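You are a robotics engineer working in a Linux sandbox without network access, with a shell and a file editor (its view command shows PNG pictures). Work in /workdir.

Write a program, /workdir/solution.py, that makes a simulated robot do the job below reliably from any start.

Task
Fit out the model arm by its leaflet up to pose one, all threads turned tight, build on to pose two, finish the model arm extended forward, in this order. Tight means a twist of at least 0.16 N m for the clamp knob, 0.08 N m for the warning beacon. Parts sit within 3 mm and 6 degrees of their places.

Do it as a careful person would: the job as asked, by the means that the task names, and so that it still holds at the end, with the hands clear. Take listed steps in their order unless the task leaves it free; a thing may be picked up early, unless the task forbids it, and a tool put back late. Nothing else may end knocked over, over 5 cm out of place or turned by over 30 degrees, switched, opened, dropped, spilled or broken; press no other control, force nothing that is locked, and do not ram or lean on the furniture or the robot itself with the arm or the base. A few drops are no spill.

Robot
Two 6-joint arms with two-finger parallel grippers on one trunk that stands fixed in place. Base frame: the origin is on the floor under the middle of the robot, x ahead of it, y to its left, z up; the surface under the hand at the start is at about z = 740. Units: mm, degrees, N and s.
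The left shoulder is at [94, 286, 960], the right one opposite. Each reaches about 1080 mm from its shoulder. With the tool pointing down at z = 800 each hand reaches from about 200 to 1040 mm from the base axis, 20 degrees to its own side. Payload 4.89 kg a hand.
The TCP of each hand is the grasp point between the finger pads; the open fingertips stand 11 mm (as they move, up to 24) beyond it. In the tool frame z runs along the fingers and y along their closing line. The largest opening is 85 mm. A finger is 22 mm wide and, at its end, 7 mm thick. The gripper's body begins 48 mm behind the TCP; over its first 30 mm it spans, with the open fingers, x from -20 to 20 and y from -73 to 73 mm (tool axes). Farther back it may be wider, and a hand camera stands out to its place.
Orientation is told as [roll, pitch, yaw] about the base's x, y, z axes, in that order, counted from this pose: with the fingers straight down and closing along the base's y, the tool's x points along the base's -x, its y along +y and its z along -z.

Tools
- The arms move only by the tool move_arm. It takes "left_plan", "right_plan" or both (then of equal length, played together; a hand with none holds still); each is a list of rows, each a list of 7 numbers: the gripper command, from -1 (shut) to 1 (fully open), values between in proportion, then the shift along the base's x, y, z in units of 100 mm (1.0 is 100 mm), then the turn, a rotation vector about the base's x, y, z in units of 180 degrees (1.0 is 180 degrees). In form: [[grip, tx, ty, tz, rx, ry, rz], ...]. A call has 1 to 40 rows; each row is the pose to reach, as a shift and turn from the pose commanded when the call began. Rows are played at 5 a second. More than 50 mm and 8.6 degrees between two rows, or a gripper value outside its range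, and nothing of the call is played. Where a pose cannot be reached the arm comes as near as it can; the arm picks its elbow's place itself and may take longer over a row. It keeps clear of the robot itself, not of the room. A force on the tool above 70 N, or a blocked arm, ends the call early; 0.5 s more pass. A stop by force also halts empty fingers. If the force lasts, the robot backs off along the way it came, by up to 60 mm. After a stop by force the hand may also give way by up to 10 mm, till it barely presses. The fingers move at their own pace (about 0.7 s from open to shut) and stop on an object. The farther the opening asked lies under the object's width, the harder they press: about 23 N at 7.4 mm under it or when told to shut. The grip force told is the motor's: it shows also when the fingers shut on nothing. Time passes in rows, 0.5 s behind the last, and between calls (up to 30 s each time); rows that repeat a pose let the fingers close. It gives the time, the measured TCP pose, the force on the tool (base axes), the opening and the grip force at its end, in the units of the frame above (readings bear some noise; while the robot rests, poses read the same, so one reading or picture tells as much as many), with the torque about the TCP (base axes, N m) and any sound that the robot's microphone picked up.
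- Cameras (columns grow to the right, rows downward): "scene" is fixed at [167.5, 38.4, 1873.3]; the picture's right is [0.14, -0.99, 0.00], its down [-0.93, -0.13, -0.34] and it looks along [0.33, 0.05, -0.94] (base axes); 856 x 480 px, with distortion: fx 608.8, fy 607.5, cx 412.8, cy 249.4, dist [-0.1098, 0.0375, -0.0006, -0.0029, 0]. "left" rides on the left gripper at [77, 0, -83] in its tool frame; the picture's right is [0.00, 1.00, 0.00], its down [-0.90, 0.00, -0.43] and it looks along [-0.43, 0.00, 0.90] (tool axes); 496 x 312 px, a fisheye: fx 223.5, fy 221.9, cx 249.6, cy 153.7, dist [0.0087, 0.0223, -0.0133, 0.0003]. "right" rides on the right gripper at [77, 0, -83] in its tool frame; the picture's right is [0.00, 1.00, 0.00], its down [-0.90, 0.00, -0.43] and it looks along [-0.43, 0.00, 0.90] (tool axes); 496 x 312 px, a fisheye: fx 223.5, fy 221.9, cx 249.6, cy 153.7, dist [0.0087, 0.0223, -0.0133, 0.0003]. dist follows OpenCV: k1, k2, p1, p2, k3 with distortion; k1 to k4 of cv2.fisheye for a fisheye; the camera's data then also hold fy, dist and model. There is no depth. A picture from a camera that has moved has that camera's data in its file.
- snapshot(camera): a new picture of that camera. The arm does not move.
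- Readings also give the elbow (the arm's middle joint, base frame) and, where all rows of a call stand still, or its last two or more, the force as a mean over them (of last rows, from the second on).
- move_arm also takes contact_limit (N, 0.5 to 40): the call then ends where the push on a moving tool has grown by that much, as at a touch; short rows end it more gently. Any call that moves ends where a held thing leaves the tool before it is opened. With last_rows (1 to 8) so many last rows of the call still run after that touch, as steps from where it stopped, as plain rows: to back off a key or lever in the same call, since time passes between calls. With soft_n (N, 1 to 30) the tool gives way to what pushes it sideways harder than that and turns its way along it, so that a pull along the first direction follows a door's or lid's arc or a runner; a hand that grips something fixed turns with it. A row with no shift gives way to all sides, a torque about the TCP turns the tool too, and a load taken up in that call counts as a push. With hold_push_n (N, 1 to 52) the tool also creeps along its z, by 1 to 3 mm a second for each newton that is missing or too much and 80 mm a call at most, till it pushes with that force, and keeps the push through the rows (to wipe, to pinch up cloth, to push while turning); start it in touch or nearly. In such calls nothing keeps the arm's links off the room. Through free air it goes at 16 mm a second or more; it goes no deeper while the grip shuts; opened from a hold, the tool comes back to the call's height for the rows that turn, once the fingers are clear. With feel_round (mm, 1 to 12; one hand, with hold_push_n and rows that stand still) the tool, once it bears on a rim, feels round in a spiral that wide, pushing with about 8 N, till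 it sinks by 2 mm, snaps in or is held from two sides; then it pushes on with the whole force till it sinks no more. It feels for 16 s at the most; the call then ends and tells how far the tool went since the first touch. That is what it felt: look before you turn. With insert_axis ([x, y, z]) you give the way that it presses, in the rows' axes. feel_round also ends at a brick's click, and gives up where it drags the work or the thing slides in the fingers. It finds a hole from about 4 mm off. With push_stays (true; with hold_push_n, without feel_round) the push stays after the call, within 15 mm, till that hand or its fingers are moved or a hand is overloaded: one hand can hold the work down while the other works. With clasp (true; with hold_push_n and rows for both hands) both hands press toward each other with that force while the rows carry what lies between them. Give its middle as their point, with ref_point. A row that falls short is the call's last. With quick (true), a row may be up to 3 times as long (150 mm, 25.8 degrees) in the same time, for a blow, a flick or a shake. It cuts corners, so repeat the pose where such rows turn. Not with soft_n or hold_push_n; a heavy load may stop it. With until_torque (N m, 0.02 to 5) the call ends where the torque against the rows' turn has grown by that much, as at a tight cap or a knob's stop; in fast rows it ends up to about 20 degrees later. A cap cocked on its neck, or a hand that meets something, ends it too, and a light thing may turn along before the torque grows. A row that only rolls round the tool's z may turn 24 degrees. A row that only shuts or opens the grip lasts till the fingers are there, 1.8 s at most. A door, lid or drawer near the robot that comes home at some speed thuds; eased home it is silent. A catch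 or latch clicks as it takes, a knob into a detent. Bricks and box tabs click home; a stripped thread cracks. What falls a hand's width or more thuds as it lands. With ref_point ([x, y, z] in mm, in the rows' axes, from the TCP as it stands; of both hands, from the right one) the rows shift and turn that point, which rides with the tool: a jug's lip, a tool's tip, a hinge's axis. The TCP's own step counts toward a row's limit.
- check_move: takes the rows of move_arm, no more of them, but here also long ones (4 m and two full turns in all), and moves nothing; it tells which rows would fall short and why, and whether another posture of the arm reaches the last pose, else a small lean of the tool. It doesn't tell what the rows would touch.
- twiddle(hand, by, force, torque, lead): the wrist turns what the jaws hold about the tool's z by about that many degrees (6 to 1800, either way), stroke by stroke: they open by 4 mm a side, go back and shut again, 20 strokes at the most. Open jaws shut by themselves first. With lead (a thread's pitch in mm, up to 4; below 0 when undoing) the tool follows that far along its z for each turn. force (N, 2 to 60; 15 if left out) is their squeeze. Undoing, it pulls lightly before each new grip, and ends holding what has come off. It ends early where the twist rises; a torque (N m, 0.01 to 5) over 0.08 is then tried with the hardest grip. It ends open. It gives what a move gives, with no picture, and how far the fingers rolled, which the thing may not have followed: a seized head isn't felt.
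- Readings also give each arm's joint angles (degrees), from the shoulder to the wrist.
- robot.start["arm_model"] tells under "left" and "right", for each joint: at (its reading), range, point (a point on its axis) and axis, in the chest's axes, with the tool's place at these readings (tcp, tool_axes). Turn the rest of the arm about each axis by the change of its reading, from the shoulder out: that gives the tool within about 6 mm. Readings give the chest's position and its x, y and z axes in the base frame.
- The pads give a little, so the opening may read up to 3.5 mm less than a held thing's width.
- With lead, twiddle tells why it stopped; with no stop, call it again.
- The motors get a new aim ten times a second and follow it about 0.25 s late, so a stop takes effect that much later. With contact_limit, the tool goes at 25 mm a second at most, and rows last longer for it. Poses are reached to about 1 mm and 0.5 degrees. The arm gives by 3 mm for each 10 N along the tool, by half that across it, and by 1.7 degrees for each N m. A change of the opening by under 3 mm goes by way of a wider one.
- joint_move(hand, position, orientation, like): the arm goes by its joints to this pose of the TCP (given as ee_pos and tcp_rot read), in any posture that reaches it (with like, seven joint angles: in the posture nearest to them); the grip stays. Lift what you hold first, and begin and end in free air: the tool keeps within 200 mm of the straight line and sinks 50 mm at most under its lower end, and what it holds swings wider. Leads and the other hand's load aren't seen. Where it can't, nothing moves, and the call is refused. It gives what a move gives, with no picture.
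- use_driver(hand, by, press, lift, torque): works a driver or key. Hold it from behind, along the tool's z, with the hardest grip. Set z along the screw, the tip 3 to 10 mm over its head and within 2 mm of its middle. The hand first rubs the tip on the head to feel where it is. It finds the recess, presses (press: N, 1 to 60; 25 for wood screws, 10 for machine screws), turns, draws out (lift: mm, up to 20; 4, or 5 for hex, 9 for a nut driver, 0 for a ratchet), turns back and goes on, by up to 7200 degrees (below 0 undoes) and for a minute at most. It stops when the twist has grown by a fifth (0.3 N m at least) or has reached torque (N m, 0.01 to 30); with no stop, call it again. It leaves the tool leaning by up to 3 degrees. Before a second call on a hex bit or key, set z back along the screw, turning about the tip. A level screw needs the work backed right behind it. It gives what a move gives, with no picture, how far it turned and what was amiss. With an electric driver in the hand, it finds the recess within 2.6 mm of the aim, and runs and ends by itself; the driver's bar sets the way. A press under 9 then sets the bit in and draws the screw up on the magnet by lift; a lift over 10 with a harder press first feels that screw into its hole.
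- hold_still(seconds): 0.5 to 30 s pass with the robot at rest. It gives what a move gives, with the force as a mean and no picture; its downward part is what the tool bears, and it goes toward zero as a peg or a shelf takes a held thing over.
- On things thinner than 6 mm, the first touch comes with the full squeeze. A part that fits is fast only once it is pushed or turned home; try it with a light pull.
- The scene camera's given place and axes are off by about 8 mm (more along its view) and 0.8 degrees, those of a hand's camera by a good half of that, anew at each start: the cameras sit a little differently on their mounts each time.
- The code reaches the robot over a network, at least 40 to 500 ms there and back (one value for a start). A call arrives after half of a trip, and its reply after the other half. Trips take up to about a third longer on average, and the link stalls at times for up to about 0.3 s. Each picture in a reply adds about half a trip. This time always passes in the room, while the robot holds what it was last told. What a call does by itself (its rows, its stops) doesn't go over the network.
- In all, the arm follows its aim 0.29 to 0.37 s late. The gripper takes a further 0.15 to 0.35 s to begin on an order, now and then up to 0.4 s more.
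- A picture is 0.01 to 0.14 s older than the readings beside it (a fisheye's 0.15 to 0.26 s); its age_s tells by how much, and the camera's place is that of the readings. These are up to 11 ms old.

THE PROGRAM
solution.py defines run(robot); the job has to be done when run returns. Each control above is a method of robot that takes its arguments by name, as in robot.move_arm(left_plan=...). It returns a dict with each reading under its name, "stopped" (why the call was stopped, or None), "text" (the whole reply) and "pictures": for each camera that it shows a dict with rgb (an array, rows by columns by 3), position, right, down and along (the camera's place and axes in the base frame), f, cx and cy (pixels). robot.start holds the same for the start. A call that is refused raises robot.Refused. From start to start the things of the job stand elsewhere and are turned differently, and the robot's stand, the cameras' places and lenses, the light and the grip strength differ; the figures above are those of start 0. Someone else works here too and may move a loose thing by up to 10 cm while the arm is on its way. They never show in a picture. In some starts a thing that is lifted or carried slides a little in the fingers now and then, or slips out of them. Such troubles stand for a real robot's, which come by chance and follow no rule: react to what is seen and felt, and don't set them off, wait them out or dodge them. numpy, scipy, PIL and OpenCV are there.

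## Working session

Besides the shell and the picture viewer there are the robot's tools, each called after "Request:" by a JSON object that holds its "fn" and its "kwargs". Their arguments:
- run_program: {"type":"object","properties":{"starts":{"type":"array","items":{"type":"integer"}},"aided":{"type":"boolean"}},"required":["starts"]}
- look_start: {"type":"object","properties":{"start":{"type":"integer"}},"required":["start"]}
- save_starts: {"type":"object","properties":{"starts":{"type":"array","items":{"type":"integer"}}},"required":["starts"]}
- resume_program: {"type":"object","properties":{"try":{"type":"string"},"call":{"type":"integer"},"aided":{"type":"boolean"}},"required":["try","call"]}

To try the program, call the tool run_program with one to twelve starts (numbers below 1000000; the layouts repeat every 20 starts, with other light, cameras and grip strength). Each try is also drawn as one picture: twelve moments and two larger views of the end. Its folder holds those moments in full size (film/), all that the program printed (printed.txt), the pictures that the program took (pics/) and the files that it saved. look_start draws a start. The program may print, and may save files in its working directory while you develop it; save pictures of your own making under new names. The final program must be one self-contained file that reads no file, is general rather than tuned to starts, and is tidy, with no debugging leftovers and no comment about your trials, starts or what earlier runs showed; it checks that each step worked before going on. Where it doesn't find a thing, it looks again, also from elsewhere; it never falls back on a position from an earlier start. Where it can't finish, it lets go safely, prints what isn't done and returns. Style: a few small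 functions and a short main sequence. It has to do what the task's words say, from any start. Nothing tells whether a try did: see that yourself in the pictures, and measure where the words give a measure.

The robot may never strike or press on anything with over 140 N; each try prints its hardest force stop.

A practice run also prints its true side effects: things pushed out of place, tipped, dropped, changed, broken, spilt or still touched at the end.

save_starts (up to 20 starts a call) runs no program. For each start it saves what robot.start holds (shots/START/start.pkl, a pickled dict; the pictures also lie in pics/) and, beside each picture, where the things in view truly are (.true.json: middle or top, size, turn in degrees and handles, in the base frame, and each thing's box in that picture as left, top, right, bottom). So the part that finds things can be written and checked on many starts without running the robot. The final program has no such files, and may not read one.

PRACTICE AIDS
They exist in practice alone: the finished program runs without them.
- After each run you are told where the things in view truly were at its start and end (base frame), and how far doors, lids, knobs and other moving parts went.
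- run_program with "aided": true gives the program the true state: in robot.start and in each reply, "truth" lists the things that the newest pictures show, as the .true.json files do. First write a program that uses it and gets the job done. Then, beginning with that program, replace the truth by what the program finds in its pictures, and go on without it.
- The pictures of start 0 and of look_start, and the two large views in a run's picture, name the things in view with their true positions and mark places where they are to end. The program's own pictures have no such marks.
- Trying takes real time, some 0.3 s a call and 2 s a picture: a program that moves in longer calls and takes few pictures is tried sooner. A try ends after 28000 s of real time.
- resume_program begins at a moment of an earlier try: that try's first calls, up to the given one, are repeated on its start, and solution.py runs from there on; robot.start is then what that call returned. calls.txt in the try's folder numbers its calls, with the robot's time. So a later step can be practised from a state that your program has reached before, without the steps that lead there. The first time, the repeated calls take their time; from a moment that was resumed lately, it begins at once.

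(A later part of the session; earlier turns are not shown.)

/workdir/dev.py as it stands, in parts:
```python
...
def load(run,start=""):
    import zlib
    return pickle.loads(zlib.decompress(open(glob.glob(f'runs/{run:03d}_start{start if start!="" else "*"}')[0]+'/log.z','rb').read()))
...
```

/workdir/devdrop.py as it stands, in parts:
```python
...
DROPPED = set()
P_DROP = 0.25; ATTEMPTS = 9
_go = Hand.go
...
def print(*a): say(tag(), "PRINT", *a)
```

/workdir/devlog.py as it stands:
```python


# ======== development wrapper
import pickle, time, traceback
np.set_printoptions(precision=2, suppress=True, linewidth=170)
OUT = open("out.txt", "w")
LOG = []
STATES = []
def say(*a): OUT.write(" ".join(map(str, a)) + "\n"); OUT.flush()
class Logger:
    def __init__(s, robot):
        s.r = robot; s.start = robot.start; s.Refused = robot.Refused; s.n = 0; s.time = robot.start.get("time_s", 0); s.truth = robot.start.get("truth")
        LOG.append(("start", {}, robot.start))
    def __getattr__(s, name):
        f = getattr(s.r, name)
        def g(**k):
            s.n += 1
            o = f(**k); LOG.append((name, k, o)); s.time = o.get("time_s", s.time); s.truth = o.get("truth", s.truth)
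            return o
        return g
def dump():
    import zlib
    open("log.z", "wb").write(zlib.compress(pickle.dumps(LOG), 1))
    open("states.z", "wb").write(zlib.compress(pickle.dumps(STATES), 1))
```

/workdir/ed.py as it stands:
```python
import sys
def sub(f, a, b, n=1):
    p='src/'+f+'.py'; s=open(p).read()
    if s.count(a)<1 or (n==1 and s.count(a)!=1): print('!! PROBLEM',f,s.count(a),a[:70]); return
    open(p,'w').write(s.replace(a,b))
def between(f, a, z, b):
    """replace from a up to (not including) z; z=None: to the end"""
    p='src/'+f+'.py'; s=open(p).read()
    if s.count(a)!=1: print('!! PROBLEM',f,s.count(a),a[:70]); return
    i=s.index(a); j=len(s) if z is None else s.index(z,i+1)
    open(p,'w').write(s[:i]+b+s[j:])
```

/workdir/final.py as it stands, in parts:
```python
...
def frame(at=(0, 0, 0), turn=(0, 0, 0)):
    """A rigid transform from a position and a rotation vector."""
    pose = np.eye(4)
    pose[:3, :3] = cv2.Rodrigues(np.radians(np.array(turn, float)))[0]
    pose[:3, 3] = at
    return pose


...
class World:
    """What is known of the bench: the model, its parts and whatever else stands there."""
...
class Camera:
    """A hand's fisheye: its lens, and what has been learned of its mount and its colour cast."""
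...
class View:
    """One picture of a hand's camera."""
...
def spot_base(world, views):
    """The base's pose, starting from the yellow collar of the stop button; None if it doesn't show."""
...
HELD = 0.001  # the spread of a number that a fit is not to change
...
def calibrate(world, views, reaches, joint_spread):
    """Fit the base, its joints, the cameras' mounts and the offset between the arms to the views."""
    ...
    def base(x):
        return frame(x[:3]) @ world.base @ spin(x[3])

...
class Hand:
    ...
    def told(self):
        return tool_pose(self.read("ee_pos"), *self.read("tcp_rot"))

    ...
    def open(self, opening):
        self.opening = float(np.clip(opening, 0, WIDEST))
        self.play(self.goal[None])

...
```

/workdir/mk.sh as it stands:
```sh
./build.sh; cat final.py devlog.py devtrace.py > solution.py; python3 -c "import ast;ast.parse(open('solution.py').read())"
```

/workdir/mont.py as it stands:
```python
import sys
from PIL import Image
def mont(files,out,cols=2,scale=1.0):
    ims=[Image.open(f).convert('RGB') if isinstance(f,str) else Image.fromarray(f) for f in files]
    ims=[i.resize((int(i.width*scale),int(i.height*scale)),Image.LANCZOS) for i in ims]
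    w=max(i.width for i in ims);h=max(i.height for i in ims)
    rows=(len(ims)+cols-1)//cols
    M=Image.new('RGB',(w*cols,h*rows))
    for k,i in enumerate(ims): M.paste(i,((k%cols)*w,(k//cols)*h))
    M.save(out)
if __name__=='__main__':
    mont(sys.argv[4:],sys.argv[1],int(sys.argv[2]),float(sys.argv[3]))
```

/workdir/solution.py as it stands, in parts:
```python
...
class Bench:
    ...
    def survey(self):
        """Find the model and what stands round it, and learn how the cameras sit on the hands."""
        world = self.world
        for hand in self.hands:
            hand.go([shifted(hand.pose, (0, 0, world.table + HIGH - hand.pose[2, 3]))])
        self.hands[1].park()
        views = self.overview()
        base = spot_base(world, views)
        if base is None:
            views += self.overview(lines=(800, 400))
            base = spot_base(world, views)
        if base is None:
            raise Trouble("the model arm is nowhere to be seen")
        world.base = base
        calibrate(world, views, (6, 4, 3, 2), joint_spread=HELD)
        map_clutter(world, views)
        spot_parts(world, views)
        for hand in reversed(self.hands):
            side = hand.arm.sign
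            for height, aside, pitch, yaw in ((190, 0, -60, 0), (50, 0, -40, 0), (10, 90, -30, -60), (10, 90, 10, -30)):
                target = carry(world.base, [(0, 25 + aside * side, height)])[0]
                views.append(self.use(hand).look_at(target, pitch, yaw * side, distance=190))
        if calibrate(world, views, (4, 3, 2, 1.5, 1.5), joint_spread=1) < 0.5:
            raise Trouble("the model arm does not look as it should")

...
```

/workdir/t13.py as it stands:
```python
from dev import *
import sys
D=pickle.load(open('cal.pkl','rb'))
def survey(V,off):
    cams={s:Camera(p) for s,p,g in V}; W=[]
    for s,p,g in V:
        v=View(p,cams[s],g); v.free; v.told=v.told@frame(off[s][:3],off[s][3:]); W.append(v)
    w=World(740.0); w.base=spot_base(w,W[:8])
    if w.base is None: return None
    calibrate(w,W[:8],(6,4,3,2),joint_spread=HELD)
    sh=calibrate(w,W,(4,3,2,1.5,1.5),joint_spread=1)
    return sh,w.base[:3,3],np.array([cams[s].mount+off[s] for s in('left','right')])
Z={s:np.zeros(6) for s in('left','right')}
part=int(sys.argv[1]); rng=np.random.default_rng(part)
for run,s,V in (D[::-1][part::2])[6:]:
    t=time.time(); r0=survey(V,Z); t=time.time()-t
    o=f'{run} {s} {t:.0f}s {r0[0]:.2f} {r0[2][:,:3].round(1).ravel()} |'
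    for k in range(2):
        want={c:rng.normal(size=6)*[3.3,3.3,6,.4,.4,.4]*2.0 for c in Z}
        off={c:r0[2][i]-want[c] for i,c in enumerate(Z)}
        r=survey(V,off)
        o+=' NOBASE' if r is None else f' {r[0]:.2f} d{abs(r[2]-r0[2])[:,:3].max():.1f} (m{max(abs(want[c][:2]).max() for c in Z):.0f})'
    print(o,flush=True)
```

```bash
cd /workdir; export OMP_NUM_THREADS=1; sed -i 's/(D\[::-1\]\[part::2\])\[:int(sys.argv\[2\])\]/(D[::-1][part::2])[6:]/; s/\*1.7 for/*2.0 for/' t13.py; (timeout 570 python3 t13.py 0 6 > o0.txt 2>&1 &) ; timeout 570 python3 t13.py 1 6 > o1.txt 2>&1; sleep 5; cat o0.txt o1.txt | cut -d'[' -f1,2 | sed 's/\[.*\]//'
```

```text
20 47 8s 0.88  | 0.87 d0.3 (m9) 0.87 d0.4 (m15)
20 38 9s 0.88  | 0.88 d0.1 (m7) 0.88 d0.4 (m9)
20 35 9s 0.84  | 0.81 d0.2 (m12) 0.83 d0.4 (m10)
20 26 10s 0.87  | 0.86 d0.4 (m13) 0.87 d0.4 (m10)
20 22 10s 0.84  | 0.83 d0.3 (m7) 0.83 d0.5 (m15)
19 9 10s 0.86  | 0.85 d0.3 (m9) 0.85 d0.4 (m16)
19 5 10s 0.85  | 0.85 d0.4 (m2) 0.83 d0.4 (m3)
19 19 8s 0.85  | 0.83 d0.4 (m11) 0.83 d0.1 (m9)
19 17 9s 0.84  | 0.84 d0.2 (m7) 0.84 d0.2 (m15)
19 15 9s 0.87  | 0.87 d0.4 (m4) 0.86 d0.8 (m8)
19 10 8s 0.87  | 0.86 d0.3 (m17) 0.86 d0.3 (m15)
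18 9 8s 0.86  | 0.86 d0.3 (m18) 0.86 d0.4 (m5)
18 7 7s 0.88  | 0.88 d0.5 (m6) 0.86 d0.3 (m8)
18 3 9s 0.89  | 0.88 d0.3 (m8) 0.88 d0.1 (m10)
18 13 8s 0.87  | 0.87 d0.6 (m10) 0.87 d0.2 (m11)
18 11 8s 0.86  | 0.72 d9.3 (m13) 0.85 d0.2 (m9)
18 1 8s 0.87  | 0.86 d0.4 (m5) 0.86 d0.2 (m14)
20 39 9s 0.89  | 0.88 d0.3 (m5) 0.88 d0.2 (m5)
20 36 9s 0.89  | 0.87 d0.3 (m18) 0.88 d0.2 (m11)
20 30 10s 0.90  | 0.89 d0.4 (m7) 0.90 d0.3 (m5)
20 24 9s 0.87  | 0.87 d0.3 (m5) 0.87 d0.4 (m6)
20 21 11s 0.88  | 0.85 d0.3 (m4) 0.87 d0.3 (m12)
19 7 9s 0.88  | 0.87 d1.1 (m10) 0.88 d0.3 (m7)
19 3 10s 0.88  | 0.88 d0.1 (m6) 0.88 d0.4 (m8)
19 18 8s 0.84  | 0.84 d0.4 (m11) 0.84 d0.3 (m5)
19 16 9s 0.85  | 0.85 d0.7 (m18) 0.85 d0.4 (m4)
19 14 9s 0.87  | 0.87 d0.2 (m3) 0.87 d0.2 (m8)
19 1 8s 0.87  | 0.87 d0.1 (m10) 0.86 d0.2 (m5)
18 8 8s 0.87  | 0.87 d1.3 (m9) 0.87 d0.2 (m6)
18 5 8s 0.86  | 0.86 d0.1 (m9) 0.86 d0.1 (m9)
18 14 8s 0.87  | 0.86 d0.3 (m11) 0.87 d0.2 (m8)
18 12 8s 0.86  | 0.85 d0.4 (m11) 0.86 d0.2 (m6)
18 10 8s 0.88  | 0.87 d0.2 (m8) 0.87 d0.4 (m9)
18 0 8s 0.88  | 0.88 d0.2 (m6) 0.88 d0.3 (m13)
```

```bash
cd /workdir; export OMP_NUM_THREADS=1; cat > t14.py <<'EOF'
from dev import *
import sys
D=pickle.load(open('cal.pkl','rb'))
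def survey(V,off,ref=None):
    cams={s:Camera(p) for s,p,g in V}; W=[]
    for s,p,g in V:
        v=View(p,cams[s],g); v.free; v.told=v.told@frame(off[s][:3],off[s][3:]); W.append(v)
    w=World(740.0); w.base=spot_base(w,W[:8])
    if w.base is None: return None
    log=[w.base[:3,3].round(1)]
    sh=calibrate(w,W[:8],(6,4,3,2),joint_spread=HELD)
    M=lambda: np.array([cams[s].mount+off[s] for s in('left','right')])
    log+=[(round(sh,2),w.base[:3,3].round(1),M()[:,:3].round(1).ravel())]
    for k in range(3):
        sh=calibrate(w,W,(4,3,2,1.5,1.5),joint_spread=1)
        log+=[(round(sh,2),w.base[:3,3].round(1),M()[:,:3].round(1).ravel())]
        if ref is None or abs(M()-ref)[:,:3].max()<2: break
    if k: print(*log,ref[:,:3].ravel(),off,sep='\n')
    return k,M()
Z={s:np.zeros(6) for s in('left','right')}
part=int(sys.argv[1]); rng=np.random.default_rng(part+10)
t0=time.time()
for run,s,V in [d for d in D if d[:2]==(18,11)]*3+D[part::2]:
    r0=survey(V,Z); o=[]
    for k in range(3):
        want={c:rng.normal(size=6)*[3.3,3.3,6,.4,.4,.4]*2.3 for c in Z}
        off={c:r0[1][i]-want[c] for i,c in enumerate(Z)}
        r=survey(V,off,r0[1]); o.append(None if r is None else r[0])
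    print(run,s,o,flush=True)
    if time.time()-t0>500: break
EOF
(timeout 570 python3 t14.py 0 > o0.txt 2>&1 &) ; timeout 570 python3 t14.py 1 > o1.txt 2>&1; sleep 15; cat o0.txt o1.txt | sed 's/np.float64//g; s/array//g; s/  */ /g'
```

```text
18 11 [0, 0, 0]
18 11 [0, 0, 0]
18 11 [0, 0, 0]
18 0 [0, 0, 0]
18 10 [0, 0, 0]
18 12 [0, 0, 0]
18 14 [0, 0, 0]
18 5 [0, 0, 0]
18 8 [0, 0, 0]
19 1 [0, 0, 0]
19 14 [0, 0, 0]
19 16 [0, 0, 0]
19 18 [0, 0, 0]
19 3 [0, 0, 0]
19 7 [0, 0, 0]
[766.6 156.8 740. ]
((0.71), ([778.2, 146.8, 739. ]), ([ 18.1, 7.7, 8.8, -12.7, -0.8, 0. ]))
((0.75), ([770.6, 129.6, 740.9]), ([ 2. , 1. , 4.2, -8.5, 0.1, -5. ]))
((0.85), ([770.3, 129.5, 740.7]), ([ 1.7, 0.7, 4.1, -4.4, -1.8, -6.3]))
[ 1.45 0.73 4.38 -4.16 -1.77 -6.25]
{'left': ([16.03, 6.91, 10.83, 1.15, 1.64, -0.07]), 'right': ([-10.97, 0. , 4.01, -0.58, -0.72, -0.04])}
18 11 [0, 0, 1]
18 11 [0, 0, 0]
18 11 [0, 0, 0]
18 1 [0, 0, 0]
18 11 [0, 0, 0]
18 13 [0, 0, 0]
18 3 [0, 0, 0]
18 7 [0, 0, 0]
[664.9 66.4 740. ]
((0.58), ([669.1, 85. , 738.5]), ([-3. , 13. , 10.6, 0. , -4.5, -3. ]))
((0.7), ([671.9, 77.1, 739. ]), ([-1.8, -0.3, 5.5, -5.2, -4.1, -3.4]))
((0.85), ([670.8, 79. , 740.4]), ([ 1.2, 3.9, -0.7, -5. , -3.6, -3.6]))
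[ 1.39 4.21 -0.12 -4.74 -3.17 -3.57]
{'left': ([ 0.23, 12.9 , -5.61, -3.72, 1.61, -0.04]), 'right': ([-2.38, -4.63, 21.44, 1.08, -0.49, 0.12])}
[701.9 66.8 740. ]
((0.71), ([683.1, 74.5, 737.7]), ([ -3.4, 12.8, 7.3, -12.1, -4.4, -33.2]))
((0.72), ([670.6, 78.8, 740.4]), ([ 1. , 3.8, -0.3, -6.3, 5.9, -24.3]))
((0.85), ([670.8, 79. , 740.3]), ([ 1.1, 3.8, -0.3, -5. , -3.3, -3.9]))
[ 1.39 4.21 -0.12 -4.74 -3.17 -3.57]
{'left': ([-11.02, 9.56, -2.53, -3.07, 1.13, 1.11]), 'right': ([ -4.47, -2.83, -15.22, -0.1 , 0.63, -0.11])}
18 9 [0, 1, 1]
19 10 [0, 0, 0]
19 15 [0, 0, 0]
19 17 [0, 0, 0]
19 19 [0, 0, 0]
19 5 [0, 0, 0]
19 9 [0, 0, 0]
```

```bash
cd /workdir; cat > e.py <<'EOF'
from ed import *
f='g_job'
sub(f,'''        if calibrate(world, views, (4, 3, 2, 1.5, 1.5), joint_spread=1) < 0.5:
''','''        calibrate(world, views, (4, 3, 2), joint_spread=1)
        if calibrate(world, views, (4, 3, 2, 1.5, 1.5), joint_spread=1) < 0.5:
''')
EOF
python3 e.py; sed -i 's/P_DROP = 0.25/P_DROP = 0.2/; s/+ "b")/+ "c")/' devdrop.py; sh mk.sh; cat devdrop.py >> solution.py; python3 -c "import solution"; tail -5 devlog.py
```

```text
        return g
def dump():
    import zlib
    open("log.z", "wb").write(zlib.compress(pickle.dumps(LOG), 1))
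    open("states.z", "wb").write(zlib.compress(pickle.dumps(STATES), 1))
```

Request:
{"fn": "run_program", "kwargs": {"starts": [40,41,43,44,45,46,48,49,50,51,52,53], "aided": true}}

```text
start 40: the program ran to its end; ended at 1323 s after 705 calls; force stops 0; side effects: none; picture: runs/026_start40/film.png
truly, at the start (base frame, mm): clamp knob middle [367.0, 312.0, 750.0], turned 34.0 degrees; clamp knob middle [427.0, 117.0, 750.0], turned -92.0 degrees; warning beacon middle [581.0, 459.0, 760.0], turned -155.0 degrees; stop button middle [525.0, -212.0, 752.0], turned -175.0 degrees; red motor middle [626.0, 390.0, 758.0], turned 49.0 degrees; yellow motor middle [543.0, 257.0, 757.0], turned -82.0 degrees; white encoder middle [499.0, 365.0, 747.0], turned -73.0 degrees; green motor middle [549.0, 147.0, 754.0], turned -68.0 degrees; orange encoder middle [653.0, -192.0, 747.0], turned -68.0 degrees; blue motor middle [534.0, 48.0, 750.0], turned -78.0 degrees; force sensor middle [498.0, -277.0, 752.0], turned 81.0 degrees; model hand middle [676.0, -28.0, 763.0], turned -165.0 degrees; model arm wrist middle [688.0, 119.0, 1022.0], turned to -0.0 degrees (shut -100.0, open 100.0); model arm elbow middle [683.0, 122.0, 957.0], turned to 0.0 degrees (shut -30.0, open 135.0); model arm shoulder middle [666.0, 132.0, 871.0], turned to 0.0 degrees (shut -30.0, open 90.0); model arm turret middle [659.0, 136.0, 808.0], turned to -0.0 degrees (shut -30.0, open 30.0)
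truly, at the end (base frame, mm): clamp knob middle [624.0, 268.0, 758.0], turned 34.0 degrees; clamp knob middle [624.0, 42.0, 758.0], turned 33.0 degrees; warning beacon middle [695.0, 258.0, 781.0], turned 179.0 degrees; stop button middle [713.0, 58.0, 772.0], turned -175.0 degrees; red motor middle [670.0, 196.0, 786.0], turned 0.0 degrees; yellow motor middle [620.0, 130.0, 830.0], turned -90.0 degrees; white encoder middle [594.0, 130.0, 830.0], turned -90.0 degrees; green motor middle [638.0, 52.0, 875.0], turned -90.0 degrees; orange encoder middle [613.0, 52.0, 875.0], turned -90.0 degrees; blue motor middle [663.0, -23.0, 834.0], turned -90.0 degrees; force sensor middle [685.0, -65.0, 836.0], turned 180.0 degrees; model hand middle [685.0, -92.0, 838.0], turned 0.0 degrees; yellow circuit card middle [525.0, -517.0, 787.0], turned -90.0 degrees; blue circuit card middle [525.0, -553.0, 787.0], turned -90.0 degrees; white circuit card middle [525.0, -587.0, 787.0], turned -90.0 degrees; green circuit card middle [525.0, -625.0, 787.0], turned -90.0 degrees
truly, parts that move: model arm wrist turns from -100 (shut) to 100 (open) degrees: -0 at the start, -31.8 to 0.2 on the way, -31.8 at the end; model arm elbow turns from -30 (shut) to 135 (open) degrees: 0 at the start, 0 to 58.7 on the way, 58.7 at the end; model arm shoulder turns from -30 (shut) to 90 (open) degrees: 0 at the start, 0 to 60.1 on the way, 60.1 at the end; model arm turret turns from -30 (shut) to 30 (open) degrees: -0 at the start, -0 to 30 on the way, 29.9 at the end
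skipped []

start 41: the program ran to its end; ended at 1560 s after 760 calls; force stops 0; side effects: none; picture: runs/026_start41/film.png
truly, at the start (base frame, mm): clamp knob middle [564.0, 433.0, 750.0], turned -67.0 degrees; clamp knob middle [823.0, 289.0, 750.0], turned -83.0 degrees; warning beacon middle [672.0, 350.0, 760.0], turned -97.0 degrees; stop button middle [527.0, 137.0, 752.0], turned -163.0 degrees; red motor middle [773.0, -71.0, 758.0], turned -177.0 degrees; yellow motor middle [630.0, 123.0, 757.0], turned -91.0 degrees; white encoder middle [774.0, -236.0, 747.0], turned 132.0 degrees; green motor middle [619.0, 182.0, 754.0], turned -104.0 degrees; orange encoder middle [674.0, 46.0, 747.0], turned 55.0 degrees; blue motor middle [605.0, -39.0, 750.0], turned -90.0 degrees; force sensor middle [706.0, -163.0, 752.0], turned 161.0 degrees; model hand middle [630.0, -152.0, 763.0], turned -115.0 degrees; model arm wrist middle [788.0, 69.0, 1022.0], turned to -0.0 degrees (shut -100.0, open 100.0); model arm elbow middle [783.0, 72.0, 957.0], turned to 0.0 degrees (shut -30.0, open 135.0); model arm shoulder middle [766.0, 82.0, 871.0], turned to 0.0 degrees (shut -30.0, open 90.0); model arm turret middle [759.0, 86.0, 808.0], turned to -0.0 degrees (shut -30.0, open 30.0)
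truly, at the end (base frame, mm): clamp knob middle [724.0, 218.0, 758.0], turned -59.0 degrees; clamp knob middle [724.0, -8.0, 758.0], turned 46.0 degrees; warning beacon middle [795.0, 208.0, 781.0], turned -124.0 degrees; stop button middle [813.0, 8.0, 772.0], turned -103.0 degrees; red motor middle [770.0, 146.0, 786.0], turned 90.0 degrees; yellow motor middle [720.0, 80.0, 830.0], turned -90.0 degrees; white encoder middle [694.0, 80.0, 830.0], turned 90.0 degrees; green motor middle [739.0, 2.0, 875.0], turned -90.0 degrees; orange encoder middle [713.0, 2.0, 875.0], turned 90.0 degrees; blue motor middle [764.0, -73.0, 834.0], turned -90.0 degrees; force sensor middle [785.0, -115.0, 837.0], turned 76.0 degrees; model hand middle [785.0, -142.0, 839.0], turned 0.0 degrees; yellow circuit card middle [625.0, -567.0, 787.0], turned -90.0 degrees; blue circuit card middle [625.0, -603.0, 787.0], turned -90.0 degrees; white circuit card middle [625.0, -637.0, 787.0], turned -90.0 degrees; green circuit card middle [625.0, -675.0, 787.0], turned -90.0 degrees
truly, parts that move: model arm wrist turns from -100 (shut) to 100 (open) degrees: -0 at the start, -33 to 0.3 on the way, -33 at the end; model arm elbow turns from -30 (shut) to 135 (open) degrees: 0 at the start, 0 to 58.6 on the way, 58.6 at the end; model arm shoulder turns from -30 (shut) to 90 (open) degrees: 0 at the start, -0.5 to 60.3 on the way, 60.3 at the end; model arm turret turns from -30 (shut) to 30 (open) degrees: -0 at the start, -0 to 30 on the way, 30 at the end
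skipped []

start 43: the program ran to its end; ended at 1450 s after 819 calls; force stops 0; side effects: none; picture: runs/026_start43/film.png
truly, at the start (base frame, mm): clamp knob middle [571.0, 288.0, 750.0], turned 74.0 degrees; clamp knob middle [506.0, 383.0, 750.0], turned 138.0 degrees; warning beacon middle [538.0, 221.0, 760.0], turned 69.0 degrees; stop button middle [634.0, -350.0, 752.0], turned 85.0 degrees; red motor middle [703.0, -58.0, 758.0], turned -145.0 degrees; yellow motor middle [549.0, 144.0, 757.0], turned -78.0 degrees; white encoder middle [704.0, -115.0, 747.0], turned 88.0 degrees; green motor middle [520.0, 47.0, 754.0], turned -86.0 degrees; orange encoder middle [718.0, -174.0, 747.0], turned -78.0 degrees; blue motor middle [516.0, -61.0, 750.0], turned -58.0 degrees; force sensor middle [503.0, -155.0, 752.0], turned 33.0 degrees; model hand middle [610.0, -112.0, 763.0], turned 83.0 degrees; model arm wrist middle [688.0, 70.0, 1022.0], turned to -0.0 degrees (shut -100.0, open 100.0); model arm elbow middle [683.0, 73.0, 957.0], turned to 0.0 degrees (shut -30.0, open 135.0); model arm shoulder middle [666.0, 83.0, 871.0], turned to 0.0 degrees (shut -30.0, open 90.0); model arm turret middle [659.0, 87.0, 808.0], turned to -0.0 degrees (shut -30.0, open 30.0)
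truly, at the end (base frame, mm): clamp knob middle [624.0, 218.0, 758.0], turned 87.0 degrees; clamp knob middle [624.0, -8.0, 758.0], turned -94.0 degrees; warning beacon middle [695.0, 208.0, 781.0], turned 43.0 degrees; stop button middle [713.0, 8.0, 772.0], turned 27.0 degrees; red motor middle [670.0, 146.0, 786.0], turned 90.0 degrees; yellow motor middle [620.0, 80.0, 830.0], turned -90.0 degrees; white encoder middle [594.0, 80.0, 830.0], turned 90.0 degrees; green motor middle [638.0, 1.0, 872.0], turned 90.0 degrees; orange encoder middle [613.0, 1.0, 872.0], turned -90.0 degrees; blue motor middle [663.0, -72.0, 828.0], turned -90.0 degrees; force sensor middle [685.0, -114.0, 830.0], turned -96.0 degrees; model hand middle [684.0, -142.0, 831.0], turned 0.0 degrees; yellow circuit card middle [525.0, -566.0, 787.0], turned -90.0 degrees; blue circuit card middle [525.0, -602.0, 787.0], turned -90.0 degrees; white circuit card middle [525.0, -637.0, 787.0], turned -90.0 degrees; green circuit card middle [525.0, -674.0, 787.0], turned -90.0 degrees
truly, parts that move: model arm wrist turns from -100 (shut) to 100 (open) degrees: -0 at the start, -33.6 to 0.3 on the way, -33.6 at the end; model arm elbow turns from -30 (shut) to 135 (open) degrees: 0 at the start, 0 to 58.7 on the way, 58.7 at the end; model arm shoulder turns from -30 (shut) to 90 (open) degrees: 0 at the start, 0 to 62.4 on the way, 62.4 at the end; model arm turret turns from -30 (shut) to 30 (open) degrees: -0 at the start, -0 to 30 on the way, 29.8 at the end
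skipped []

start 44: the program ran to its end; ended at 1813 s after 958 calls; force stops 0; side effects: none; picture: runs/026_start44/film.png
truly, at the start (base frame, mm): clamp knob middle [636.0, 282.0, 750.0], turned -25.0 degrees; clamp knob middle [685.0, 36.0, 750.0], turned 35.0 degrees; warning beacon middle [575.0, 167.0, 760.0], turned 74.0 degrees; stop button middle [757.0, -175.0, 752.0], turned -168.0 degrees; red motor middle [717.0, 244.0, 758.0], turned -127.0 degrees; yellow motor middle [619.0, 38.0, 757.0], turned -68.0 degrees; white encoder middle [728.0, -250.0, 747.0], turned 29.0 degrees; green motor middle [648.0, -42.0, 754.0], turned -66.0 degrees; orange encoder middle [814.0, -301.0, 747.0], turned 42.0 degrees; blue motor middle [557.0, -85.0, 750.0], turned -74.0 degrees; force sensor middle [614.0, -225.0, 752.0], turned 145.0 degrees; model hand middle [574.0, -36.0, 763.0], turned -170.0 degrees; model arm wrist middle [788.0, -31.0, 1022.0], turned to -0.0 degrees (shut -100.0, open 100.0); model arm elbow middle [783.0, -28.0, 957.0], turned to 0.0 degrees (shut -30.0, open 135.0); yellow circuit card middle [625.0, -667.0, 787.0], turned -90.0 degrees; model arm shoulder middle [766.0, -18.0, 871.0], turned to 0.0 degrees (shut -30.0, open 90.0)
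truly, at the end (base frame, mm): clamp knob middle [724.0, -108.0, 758.0], turned 99.0 degrees; clamp knob middle [724.0, 118.0, 758.0], turned 40.0 degrees; warning beacon middle [795.0, 108.0, 781.0], turned 40.0 degrees; stop button middle [813.0, -92.0, 772.0], turned -108.0 degrees; red motor middle [770.0, 46.0, 786.0], turned -179.0 degrees; yellow motor middle [720.0, -20.0, 830.0], turned -90.0 degrees; white encoder middle [694.0, -20.0, 830.0], turned 90.0 degrees; green motor middle [738.0, -97.0, 876.0], turned -90.0 degrees; orange encoder middle [713.0, -97.0, 876.0], turned -90.0 degrees; blue motor middle [582.0, -57.0, 750.0], turned 164.0 degrees; force sensor middle [784.0, -214.0, 839.0], turned -89.0 degrees; model hand middle [784.0, -241.0, 841.0], turned 180.0 degrees; yellow circuit card middle [625.0, -667.0, 787.0], turned -90.0 degrees; blue circuit card middle [625.0, -703.0, 787.0], turned -90.0 degrees; white circuit card middle [625.0, -737.0, 787.0], turned -90.0 degrees
truly, parts that move: model arm wrist turns from -100 (shut) to 100 (open) degrees: -0 at the start, -33 to 0.4 on the way, -33 at the end; model arm elbow turns from -30 (shut) to 135 (open) degrees: 0 at the start, 0 to 59.4 on the way, 59.3 at the end; model arm shoulder turns from -30 (shut) to 90 (open) degrees: 0 at the start, -0.1 to 59.3 on the way, 59.3 at the end; model arm turret turns from -30 (shut) to 30 (open) degrees: -0 at the start, -0 to 30 on the way, 29.8 at the end
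skipped ['blue motor']

start 45: the program ran to its end; ended at 1699 s after 895 calls; force stops 0; side effects: none; picture: runs/026_start45/film.png
truly, at the start (base frame, mm): clamp knob middle [517.0, 247.0, 750.0], turned -94.0 degrees; clamp knob middle [406.0, 125.0, 750.0], turned -124.0 degrees; warning beacon middle [664.0, 339.0, 760.0], turned -177.0 degrees; stop button middle [550.0, -147.0, 752.0], turned -12.0 degrees; red motor middle [418.0, 401.0, 758.0], turned -20.0 degrees; yellow motor middle [491.0, 178.0, 757.0], turned -127.0 degrees; white encoder middle [654.0, -251.0, 747.0], turned -112.0 degrees; green motor middle [490.0, 25.0, 754.0], turned -60.0 degrees; orange encoder middle [364.0, -145.0, 747.0], turned 180.0 degrees; blue motor middle [539.0, 111.0, 750.0], turned -113.0 degrees; force sensor middle [514.0, -339.0, 752.0], turned -144.0 degrees; model hand middle [666.0, -169.0, 763.0], turned -80.0 degrees; model arm wrist middle [688.0, 69.0, 1022.0], turned to -0.0 degrees (shut -100.0, open 100.0); model arm elbow middle [683.0, 72.0, 957.0], turned to 0.0 degrees (shut -30.0, open 135.0); model arm shoulder middle [666.0, 82.0, 871.0], turned to 0.0 degrees (shut -30.0, open 90.0); model arm turret middle [659.0, 86.0, 808.0], turned to -0.0 degrees (shut -30.0, open 30.0)
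truly, at the end (base frame, mm): clamp knob middle [624.0, -8.0, 758.0], turned 34.0 degrees; clamp knob middle [624.0, 218.0, 758.0], turned -121.0 degrees; warning beacon middle [695.0, 208.0, 781.0], turned 157.0 degrees; stop button middle [713.0, 8.0, 772.0], turned -17.0 degrees; red motor middle [670.0, 146.0, 786.0], turned 90.0 degrees; yellow motor middle [620.0, 80.0, 830.0], turned -90.0 degrees; white encoder middle [594.0, 80.0, 830.0], turned -90.0 degrees; green motor middle [638.0, 1.0, 873.0], turned -90.0 degrees; orange encoder middle [613.0, 1.0, 873.0], turned -90.0 degrees; blue motor middle [663.0, -73.0, 831.0], turned -90.0 degrees; force sensor middle [685.0, -115.0, 833.0], turned -92.0 degrees; model hand middle [442.0, 37.0, 763.0], turned -114.0 degrees; yellow circuit card middle [525.0, -567.0, 787.0], turned -90.0 degrees; blue circuit card middle [525.0, -603.0, 787.0], turned -90.0 degrees; white circuit card middle [525.0, -637.0, 787.0], turned -90.0 degrees; green circuit card middle [525.0, -675.0, 787.0], turned -90.0 degrees
truly, parts that move: model arm wrist turns from -100 (shut) to 100 (open) degrees: -0 at the start, -33.3 to 0.3 on the way, -33.3 at the end; model arm elbow turns from -30 (shut) to 135 (open) degrees: 0 at the start, -0.1 to 57.9 on the way, 57.8 at the end; model arm shoulder turns from -30 (shut) to 90 (open) degrees: 0 at the start, 0 to 61.8 on the way, 61.8 at the end; model arm turret turns from -30 (shut) to 30 (open) degrees: -0 at the start, -0 to 30 on the way, 29.9 at the end
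skipped ['model hand']

start 46: the program ran to its end; ended at 1661 s after 871 calls; force stops 0; side effects: none; picture: runs/026_start46/film.png
truly, at the start (base frame, mm): clamp knob middle [552.0, 190.0, 750.0], turned 103.0 degrees; clamp knob middle [683.0, 256.0, 750.0], turned 95.0 degrees; warning beacon middle [700.0, 362.0, 760.0], turned -22.0 degrees; stop button middle [508.0, -251.0, 752.0], turned -134.0 degrees; red motor middle [566.0, 281.0, 758.0], turned -116.0 degrees; yellow motor middle [526.0, 81.0, 757.0], turned -86.0 degrees; white encoder middle [486.0, -114.0, 747.0], turned 139.0 degrees; green motor middle [577.0, 22.0, 754.0], turned -91.0 degrees; orange encoder middle [570.0, -310.0, 747.0], turned -87.0 degrees; blue motor middle [526.0, -28.0, 750.0], turned -74.0 degrees; force sensor middle [634.0, -197.0, 752.0], turned -77.0 degrees; model hand middle [762.0, -188.0, 763.0], turned 15.0 degrees; model arm wrist middle [738.0, 19.0, 1022.0], turned to -0.0 degrees (shut -100.0, open 100.0); model arm elbow middle [733.0, 22.0, 957.0], turned to 0.0 degrees (shut -30.0, open 135.0); model arm shoulder middle [716.0, 32.0, 871.0], turned to 0.0 degrees (shut -30.0, open 90.0); model arm turret middle [709.0, 36.0, 808.0], turned to -0.0 degrees (shut -30.0, open 30.0)
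truly, at the end (base frame, mm): clamp knob middle [674.0, 168.0, 758.0], turned 106.0 degrees; clamp knob middle [674.0, -58.0, 758.0], turned -5.0 degrees; warning beacon middle [745.0, 158.0, 781.0], turned -64.0 degrees; stop button middle [763.0, -42.0, 772.0], turned -75.0 degrees; red motor middle [720.0, 96.0, 786.0], turned 180.0 degrees; yellow motor middle [670.0, 30.0, 830.0], turned -90.0 degrees; white encoder middle [644.0, 30.0, 830.0], turned 90.0 degrees; green motor middle [688.0, -48.0, 875.0], turned 90.0 degrees; orange encoder middle [663.0, -48.0, 875.0], turned -90.0 degrees; blue motor middle [713.0, -123.0, 835.0], turned -90.0 degrees; force sensor middle [734.0, -165.0, 839.0], turned 180.0 degrees; model hand middle [734.0, -192.0, 842.0], turned 180.0 degrees; yellow circuit card middle [575.0, -617.0, 787.0], turned -90.0 degrees; blue circuit card middle [575.0, -653.0, 787.0], turned -90.0 degrees; white circuit card middle [575.0, -687.0, 787.0], turned -90.0 degrees; green circuit card middle [575.0, -725.0, 787.0], turned -90.0 degrees
truly, parts that move: model arm wrist turns from -100 (shut) to 100 (open) degrees: -0 at the start, -34.1 to 0.3 on the way, -34.1 at the end; model arm elbow turns from -30 (shut) to 135 (open) degrees: 0 at the start, 0 to 58.6 on the way, 58.6 at the end; model arm shoulder turns from -30 (shut) to 90 (open) degrees: 0 at the start, 0 to 59.9 on the way, 59.9 at the end; model arm turret turns from -30 (shut) to 30 (open) degrees: -0 at the start, -0 to 30 on the way, 29.8 at the end
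skipped []

start 48: the program ran to its end; ended at 1308 s after 733 calls; force stops 0; side effects: none; picture: runs/026_start48/film.png
truly, at the start (base frame, mm): clamp knob middle [765.0, 216.0, 750.0], turned 174.0 degrees; clamp knob middle [527.0, 11.0, 750.0], turned 34.0 degrees; warning beacon middle [527.0, 215.0, 760.0], turned 106.0 degrees; stop button middle [424.0, -86.0, 752.0], turned 149.0 degrees; red motor middle [670.0, 436.0, 758.0], turned 18.0 degrees; yellow motor middle [647.0, 143.0, 757.0], turned -61.0 degrees; white encoder middle [649.0, -409.0, 747.0], turned -18.0 degrees; green motor middle [603.0, 3.0, 754.0], turned -119.0 degrees; orange encoder middle [820.0, -268.0, 747.0], turned -22.0 degrees; blue motor middle [625.0, -62.0, 750.0], turned -91.0 degrees; force sensor middle [694.0, -195.0, 752.0], turned -9.0 degrees; model hand middle [745.0, -308.0, 763.0], turned 148.0 degrees; model arm wrist middle [788.0, -31.0, 1022.0], turned to -0.0 degrees (shut -100.0, open 100.0); model arm elbow middle [783.0, -28.0, 957.0], turned to 0.0 degrees (shut -30.0, open 135.0); model arm shoulder middle [766.0, -18.0, 871.0], turned to 0.0 degrees (shut -30.0, open 90.0); yellow circuit card middle [625.0, -667.0, 787.0], turned -90.0 degrees
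truly, at the end (base frame, mm): clamp knob middle [724.0, 118.0, 758.0], turned 177.0 degrees; clamp knob middle [724.0, -108.0, 758.0], turned 178.0 degrees; warning beacon middle [795.0, 108.0, 781.0], turned 64.0 degrees; stop button middle [813.0, -92.0, 772.0], turned -121.0 degrees; red motor middle [770.0, 46.0, 786.0], turned -90.0 degrees; yellow motor middle [720.0, -20.0, 830.0], turned -90.0 degrees; white encoder middle [694.0, -20.0, 830.0], turned -90.0 degrees; green motor middle [739.0, -99.0, 873.0], turned -90.0 degrees; orange encoder middle [713.0, -99.0, 873.0], turned 90.0 degrees; blue motor middle [764.0, -173.0, 831.0], turned -90.0 degrees; force sensor middle [785.0, -215.0, 833.0], turned 97.0 degrees; model hand middle [785.0, -242.0, 835.0], turned 0.0 degrees; yellow circuit card middle [625.0, -667.0, 787.0], turned -90.0 degrees; blue circuit card middle [625.0, -703.0, 787.0], turned -90.0 degrees; white circuit card middle [625.0, -737.0, 787.0], turned -90.0 degrees
truly, parts that move: model arm wrist turns from -100 (shut) to 100 (open) degrees: -0 at the start, -33.5 to 0.2 on the way, -33.5 at the end; model arm elbow turns from -30 (shut) to 135 (open) degrees: 0 at the start, 0 to 58.8 on the way, 58.7 at the end; model arm shoulder turns from -30 (shut) to 90 (open) degrees: 0 at the start, 0 to 61.3 on the way, 61.3 at the end; model arm turret turns from -30 (shut) to 30 (open) degrees: -0 at the start, -0 to 30 on the way, 30 at the end
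skipped []

start 49: the program ran to its end; ended at 1749 s after 864 calls; force stops 0; side effects: none; picture: runs/026_start49/film.png
truly, at the start (base frame, mm): clamp knob middle [444.0, 148.0, 750.0], turned -76.0 degrees; clamp knob middle [420.0, 317.0, 750.0], turned -47.0 degrees; warning beacon middle [397.0, 240.0, 760.0], turned 163.0 degrees; stop button middle [479.0, -91.0, 752.0], turned 58.0 degrees; red motor middle [441.0, 35.0, 758.0], turned -26.0 degrees; yellow motor middle [514.0, 135.0, 757.0], turned -87.0 degrees; white encoder middle [654.0, -57.0, 747.0], turned -91.0 degrees; green motor middle [541.0, 73.0, 754.0], turned -117.0 degrees; orange encoder middle [583.0, -175.0, 747.0], turned 76.0 degrees; blue motor middle [446.0, 100.0, 750.0], turned -107.0 degrees; force sensor middle [528.0, -252.0, 752.0], turned 21.0 degrees; model hand middle [428.0, -250.0, 763.0], turned 39.0 degrees; arm leaflet middle [879.0, 373.0, 873.0], turned -95.0 degrees; model arm wrist middle [688.0, 69.0, 1022.0], turned to -0.0 degrees (shut -100.0, open 100.0); model arm elbow middle [683.0, 72.0, 957.0], turned to 0.0 degrees (shut -30.0, open 135.0); model arm shoulder middle [666.0, 82.0, 871.0], turned to 0.0 degrees (shut -30.0, open 90.0)
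truly, at the end (base frame, mm): clamp knob middle [624.0, 218.0, 758.0], turned -121.0 degrees; clamp knob middle [624.0, -8.0, 758.0], turned -88.0 degrees; warning beacon middle [695.0, 208.0, 781.0], turned 136.0 degrees; red motor middle [670.0, 146.0, 786.0], turned 0.0 degrees; yellow motor middle [620.0, 80.0, 830.0], turned -90.0 degrees; white encoder middle [594.0, 80.0, 830.0], turned -90.0 degrees; green motor middle [638.0, 1.0, 873.0], turned -90.0 degrees; orange encoder middle [613.0, 1.0, 873.0], turned 90.0 degrees; blue motor middle [663.0, -73.0, 831.0], turned 90.0 degrees; force sensor middle [684.0, -115.0, 833.0], turned 55.0 degrees; model hand middle [684.0, -142.0, 834.0], turned 180.0 degrees; yellow circuit card middle [525.0, -567.0, 787.0], turned -90.0 degrees; blue circuit card middle [525.0, -603.0, 787.0], turned -90.0 degrees; white circuit card middle [525.0, -637.0, 787.0], turned -90.0 degrees; green circuit card middle [525.0, -675.0, 787.0], turned -90.0 degrees; card stand middle [525.0, -635.0, 753.0], turned -90.0 degrees
truly, parts that move: model arm wrist turns from -100 (shut) to 100 (open) degrees: -0 at the start, -32.8 to 0.3 on the way, -32.8 at the end; model arm elbow turns from -30 (shut) to 135 (open) degrees: 0 at the start, 0 to 58.1 on the way, 58.1 at the end; model arm shoulder turns from -30 (shut) to 90 (open) degrees: 0 at the start, 0 to 61.6 on the way, 61.6 at the end; model arm turret turns from -30 (shut) to 30 (open) degrees: -0 at the start, -0 to 30 on the way, 29.8 at the end
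skipped []

start 50: the program ran to its end; ended at 1396 s after 778 calls; force stops 0; side effects: none; picture: runs/026_start50/film.png
truly, at the start (base frame, mm): clamp knob middle [442.0, 221.0, 750.0], turned 126.0 degrees; clamp knob middle [543.0, 411.0, 750.0], turned 67.0 degrees; warning beacon middle [673.0, 413.0, 760.0], turned -140.0 degrees; stop button middle [614.0, -232.0, 752.0], turned -7.0 degrees; red motor middle [468.0, 372.0, 758.0], turned 19.0 degrees; yellow motor middle [524.0, 208.0, 757.0], turned -107.0 degrees; white encoder middle [530.0, -207.0, 747.0], turned -128.0 degrees; green motor middle [532.0, 64.0, 754.0], turned -77.0 degrees; orange encoder middle [678.0, -277.0, 747.0], turned 174.0 degrees; blue motor middle [441.0, 60.0, 750.0], turned -114.0 degrees; force sensor middle [380.0, -86.0, 752.0], turned -11.0 degrees; model hand middle [577.0, -116.0, 763.0], turned 106.0 degrees; model arm wrist middle [688.0, 69.0, 1022.0], turned to -0.0 degrees (shut -100.0, open 100.0); model arm elbow middle [683.0, 72.0, 957.0], turned to 0.0 degrees (shut -30.0, open 135.0); model arm shoulder middle [666.0, 82.0, 871.0], turned to 0.0 degrees (shut -30.0, open 90.0); model arm turret middle [659.0, 86.0, 808.0], turned to -0.0 degrees (shut -30.0, open 30.0)
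truly, at the end (base frame, mm): clamp knob middle [624.0, 218.0, 758.0], turned 1.0 degrees; clamp knob middle [624.0, -8.0, 758.0], turned -165.0 degrees; warning beacon middle [695.0, 208.0, 781.0], turned -168.0 degrees; stop button middle [713.0, 8.0, 772.0], turned -7.0 degrees; red motor middle [670.0, 146.0, 786.0], turned 0.0 degrees; yellow motor middle [620.0, 80.0, 830.0], turned -90.0 degrees; white encoder middle [594.0, 80.0, 830.0], turned -90.0 degrees; green motor middle [638.0, 0.0, 870.0], turned 90.0 degrees; orange encoder middle [613.0, 0.0, 870.0], turned -90.0 degrees; blue motor middle [663.0, -72.0, 825.0], turned -90.0 degrees; force sensor middle [685.0, -115.0, 826.0], turned 98.0 degrees; model hand middle [684.0, -142.0, 827.0], turned 0.0 degrees; yellow circuit card middle [525.0, -567.0, 787.0], turned -90.0 degrees; blue circuit card middle [525.0, -603.0, 787.0], turned -90.0 degrees; white circuit card middle [525.0, -637.0, 787.0], turned -90.0 degrees; green circuit card middle [525.0, -675.0, 787.0], turned -90.0 degrees
truly, parts that move: model arm wrist turns from -100 (shut) to 100 (open) degrees: -0 at the start, -33.8 to 0.3 on the way, -33.8 at the end; model arm elbow turns from -30 (shut) to 135 (open) degrees: 0 at the start, -0.2 to 58.7 on the way, 58.7 at the end; model arm shoulder turns from -30 (shut) to 90 (open) degrees: 0 at the start, -0.1 to 63.5 on the way, 63.5 at the end; model arm turret turns from -30 (shut) to 30 (open) degrees: -0 at the start, -0 to 30 on the way, 29.9 at the end
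skipped []

start 51: the program ran to its end; ended at 2284 s after 1214 calls; force stops 0; side effects: none; picture: runs/026_start51/film.png
truly, at the start (base frame, mm): clamp knob middle [801.0, 350.0, 750.0], turned 60.0 degrees; clamp knob middle [601.0, 354.0, 750.0], turned 89.0 degrees; warning beacon middle [698.0, 458.0, 760.0], turned 62.0 degrees; stop button middle [787.0, -215.0, 752.0], turned -76.0 degrees; red motor middle [772.0, 431.0, 758.0], turned 118.0 degrees; yellow motor middle [649.0, 265.0, 757.0], turned -69.0 degrees; white encoder middle [486.0, -254.0, 747.0], turned 8.0 degrees; green motor middle [595.0, 119.0, 754.0], turned -113.0 degrees; orange encoder middle [753.0, -142.0, 747.0], turned -72.0 degrees; blue motor middle [614.0, -3.0, 750.0], turned -114.0 degrees; force sensor middle [732.0, -46.0, 752.0], turned -39.0 degrees; model hand middle [684.0, -322.0, 763.0], turned 17.0 degrees; model arm wrist middle [788.0, 119.0, 1022.0], turned to -0.0 degrees (shut -100.0, open 100.0); model arm elbow middle [783.0, 122.0, 957.0], turned to 0.0 degrees (shut -30.0, open 135.0); model arm shoulder middle [766.0, 132.0, 871.0], turned to 0.0 degrees (shut -30.0, open 90.0); model arm turret middle [759.0, 136.0, 808.0], turned to -0.0 degrees (shut -30.0, open 30.0)
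truly, at the end (base frame, mm): clamp knob middle [724.0, 42.0, 758.0], turned -170.0 degrees; clamp knob middle [724.0, 268.0, 758.0], turned 81.0 degrees; warning beacon middle [795.0, 258.0, 781.0], turned 35.0 degrees; stop button middle [813.0, 58.0, 772.0], turned -16.0 degrees; red motor middle [770.0, 196.0, 786.0], turned 0.0 degrees; yellow motor middle [720.0, 130.0, 830.0], turned -91.0 degrees; white encoder middle [694.0, 131.0, 830.0], turned 90.0 degrees; green motor middle [738.0, 52.0, 875.0], turned -91.0 degrees; blue motor middle [762.0, -22.0, 834.0], turned -91.0 degrees; force sensor middle [783.0, -65.0, 836.0], turned 94.0 degrees; model hand middle [783.0, -92.0, 838.0], turned 179.0 degrees; yellow circuit card middle [625.0, -517.0, 787.0], turned -90.0 degrees; blue circuit card middle [625.0, -553.0, 787.0], turned -90.0 degrees; white circuit card middle [625.0, -587.0, 787.0], turned -90.0 degrees; green circuit card middle [625.0, -625.0, 787.0], turned -90.0 degrees; card stand middle [625.0, -585.0, 753.0], turned -90.0 degrees
truly, parts that move: model arm wrist turns from -100 (shut) to 100 (open) degrees: -0 at the start, -31.9 to 0.2 on the way, -31.6 at the end; model arm elbow turns from -30 (shut) to 135 (open) degrees: 0 at the start, 0 to 58.8 on the way, 58.8 at the end; model arm shoulder turns from -30 (shut) to 90 (open) degrees: 0 at the start, 0 to 59.9 on the way, 59.9 at the end; model arm turret turns from -30 (shut) to 30 (open) degrees: -0 at the start, -0 to 30 on the way, 29.5 at the end
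skipped ['orange encoder']

start 52: the program ran to its end; ended at 1478 s after 765 calls; force stops 0; side effects: none; picture: runs/026_start52/film.png
truly, at the start (base frame, mm): clamp knob middle [570.0, 240.0, 750.0], turned -148.0 degrees; clamp knob middle [528.0, 141.0, 750.0], turned -147.0 degrees; warning beacon middle [662.0, 296.0, 760.0], turned 144.0 degrees; stop button middle [690.0, -209.0, 752.0], turned -90.0 degrees; red motor middle [658.0, 198.0, 758.0], turned 13.0 degrees; yellow motor middle [527.0, 59.0, 757.0], turned -77.0 degrees; white encoder middle [416.0, 6.0, 747.0], turned -150.0 degrees; green motor middle [515.0, -14.0, 754.0], turned -61.0 degrees; orange encoder middle [581.0, -252.0, 747.0], turned 64.0 degrees; blue motor middle [540.0, -119.0, 750.0], turned -110.0 degrees; force sensor middle [431.0, -182.0, 752.0], turned 162.0 degrees; model hand middle [402.0, -96.0, 763.0], turned 50.0 degrees; pose card middle [842.0, -267.0, 873.0], turned -97.0 degrees; model arm wrist middle [688.0, -30.0, 1022.0], turned to -0.0 degrees (shut -100.0, open 100.0); model arm elbow middle [683.0, -27.0, 957.0], turned to 0.0 degrees (shut -30.0, open 135.0); model arm shoulder middle [666.0, -17.0, 871.0], turned to 0.0 degrees (shut -30.0, open 90.0)
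truly, at the end (base frame, mm): clamp knob middle [624.0, 118.0, 758.0], turned -140.0 degrees; clamp knob middle [624.0, -108.0, 758.0], turned -154.0 degrees; warning beacon middle [695.0, 108.0, 781.0], turned 101.0 degrees; stop button middle [713.0, -92.0, 772.0], turned -30.0 degrees; red motor middle [670.0, 46.0, 786.0], turned -90.0 degrees; yellow motor middle [620.0, -19.0, 830.0], turned -90.0 degrees; white encoder middle [594.0, -19.0, 830.0], turned -90.0 degrees; green motor middle [638.0, -99.0, 871.0], turned -90.0 degrees; orange encoder middle [612.0, -99.0, 871.0], turned 90.0 degrees; blue motor middle [663.0, -171.0, 825.0], turned -90.0 degrees; force sensor middle [684.0, -213.0, 827.0], turned -141.0 degrees; model hand middle [684.0, -240.0, 828.0], turned 180.0 degrees; yellow circuit card middle [525.0, -666.0, 787.0], turned -90.0 degrees; blue circuit card middle [525.0, -702.0, 787.0], turned -90.0 degrees; white circuit card middle [525.0, -737.0, 787.0], turned -90.0 degrees; red tape gun middle [544.0, 689.0, 769.0], turned 10.0 degrees
truly, parts that move: model arm wrist turns from -100 (shut) to 100 (open) degrees: -0 at the start, -35.5 to 0.3 on the way, -35.5 at the end; model arm elbow turns from -30 (shut) to 135 (open) degrees: 0 at the start, -0.1 to 60.5 on the way, 60.5 at the end; model arm shoulder turns from -30 (shut) to 90 (open) degrees: 0 at the start, 0 to 62.6 on the way, 62.6 at the end; model arm turret turns from -30 (shut) to 30 (open) degrees: -0 at the start, -0 to 30 on the way, 29.6 at the end
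skipped []

start 53: the program ran to its end; ended at 2216 s after 1057 calls; force stops 0; side effects: none; picture: runs/026_start53/film.png
truly, at the start (base frame, mm): clamp knob middle [662.0, 284.0, 750.0], turned -161.0 degrees; clamp knob middle [648.0, 381.0, 750.0], turned -18.0 degrees; warning beacon middle [526.0, 156.0, 760.0], turned -41.0 degrees; stop button middle [679.0, -245.0, 752.0], turned 144.0 degrees; red motor middle [445.0, 90.0, 758.0], turned 179.0 degrees; yellow motor middle [603.0, 146.0, 757.0], turned -122.0 degrees; white encoder middle [493.0, -55.0, 747.0], turned -70.0 degrees; green motor middle [561.0, 66.0, 754.0], turned -116.0 degrees; orange encoder middle [713.0, -77.0, 747.0], turned -40.0 degrees; blue motor middle [627.0, -107.0, 750.0], turned -85.0 degrees; force sensor middle [551.0, -313.0, 752.0], turned 20.0 degrees; model hand middle [629.0, -370.0, 763.0], turned -132.0 degrees; model arm wrist middle [738.0, 69.0, 1022.0], turned to -0.0 degrees (shut -100.0, open 100.0); model arm elbow middle [733.0, 72.0, 957.0], turned to 0.0 degrees (shut -30.0, open 135.0); model arm shoulder middle [716.0, 82.0, 871.0], turned to 0.0 degrees (shut -30.0, open 90.0); model arm turret middle [709.0, 86.0, 808.0], turned to -0.0 degrees (shut -30.0, open 30.0)
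truly, at the end (base frame, mm): clamp knob middle [674.0, -8.0, 758.0], turned 54.0 degrees; clamp knob middle [674.0, 218.0, 758.0], turned -7.0 degrees; warning beacon middle [745.0, 208.0, 781.0], turned -72.0 degrees; stop button middle [763.0, 8.0, 772.0], turned -156.0 degrees; red motor middle [720.0, 146.0, 786.0], turned 0.0 degrees; yellow motor middle [670.0, 80.0, 830.0], turned -87.0 degrees; white encoder middle [644.0, 80.0, 830.0], turned -90.0 degrees; green motor middle [688.0, 1.0, 872.0], turned -90.0 degrees; orange encoder middle [663.0, 1.0, 872.0], turned 90.0 degrees; blue motor middle [713.0, -72.0, 827.0], turned -90.0 degrees; force sensor middle [734.0, -114.0, 828.0], turned 56.0 degrees; model hand middle [734.0, -141.0, 829.0], turned 0.0 degrees; yellow circuit card middle [575.0, -567.0, 787.0], turned -90.0 degrees; blue circuit card middle [575.0, -603.0, 787.0], turned -90.0 degrees; white circuit card middle [575.0, -637.0, 787.0], turned -90.0 degrees; green circuit card middle [575.0, -675.0, 787.0], turned -90.0 degrees
truly, parts that move: model arm wrist turns from -100 (shut) to 100 (open) degrees: -0 at the start, -33.1 to 0.3 on the way, -33.1 at the end; model arm elbow turns from -30 (shut) to 135 (open) degrees: 0 at the start, 0 to 59.6 on the way, 59.6 at the end; model arm shoulder turns from -30 (shut) to 90 (open) degrees: 0 at the start, -0.1 to 62.1 on the way, 62.1 at the end; model arm turret turns from -30 (shut) to 30 (open) degrees: -0 at the start, -0 to 30 on the way, 29.8 at the end
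skipped []
```

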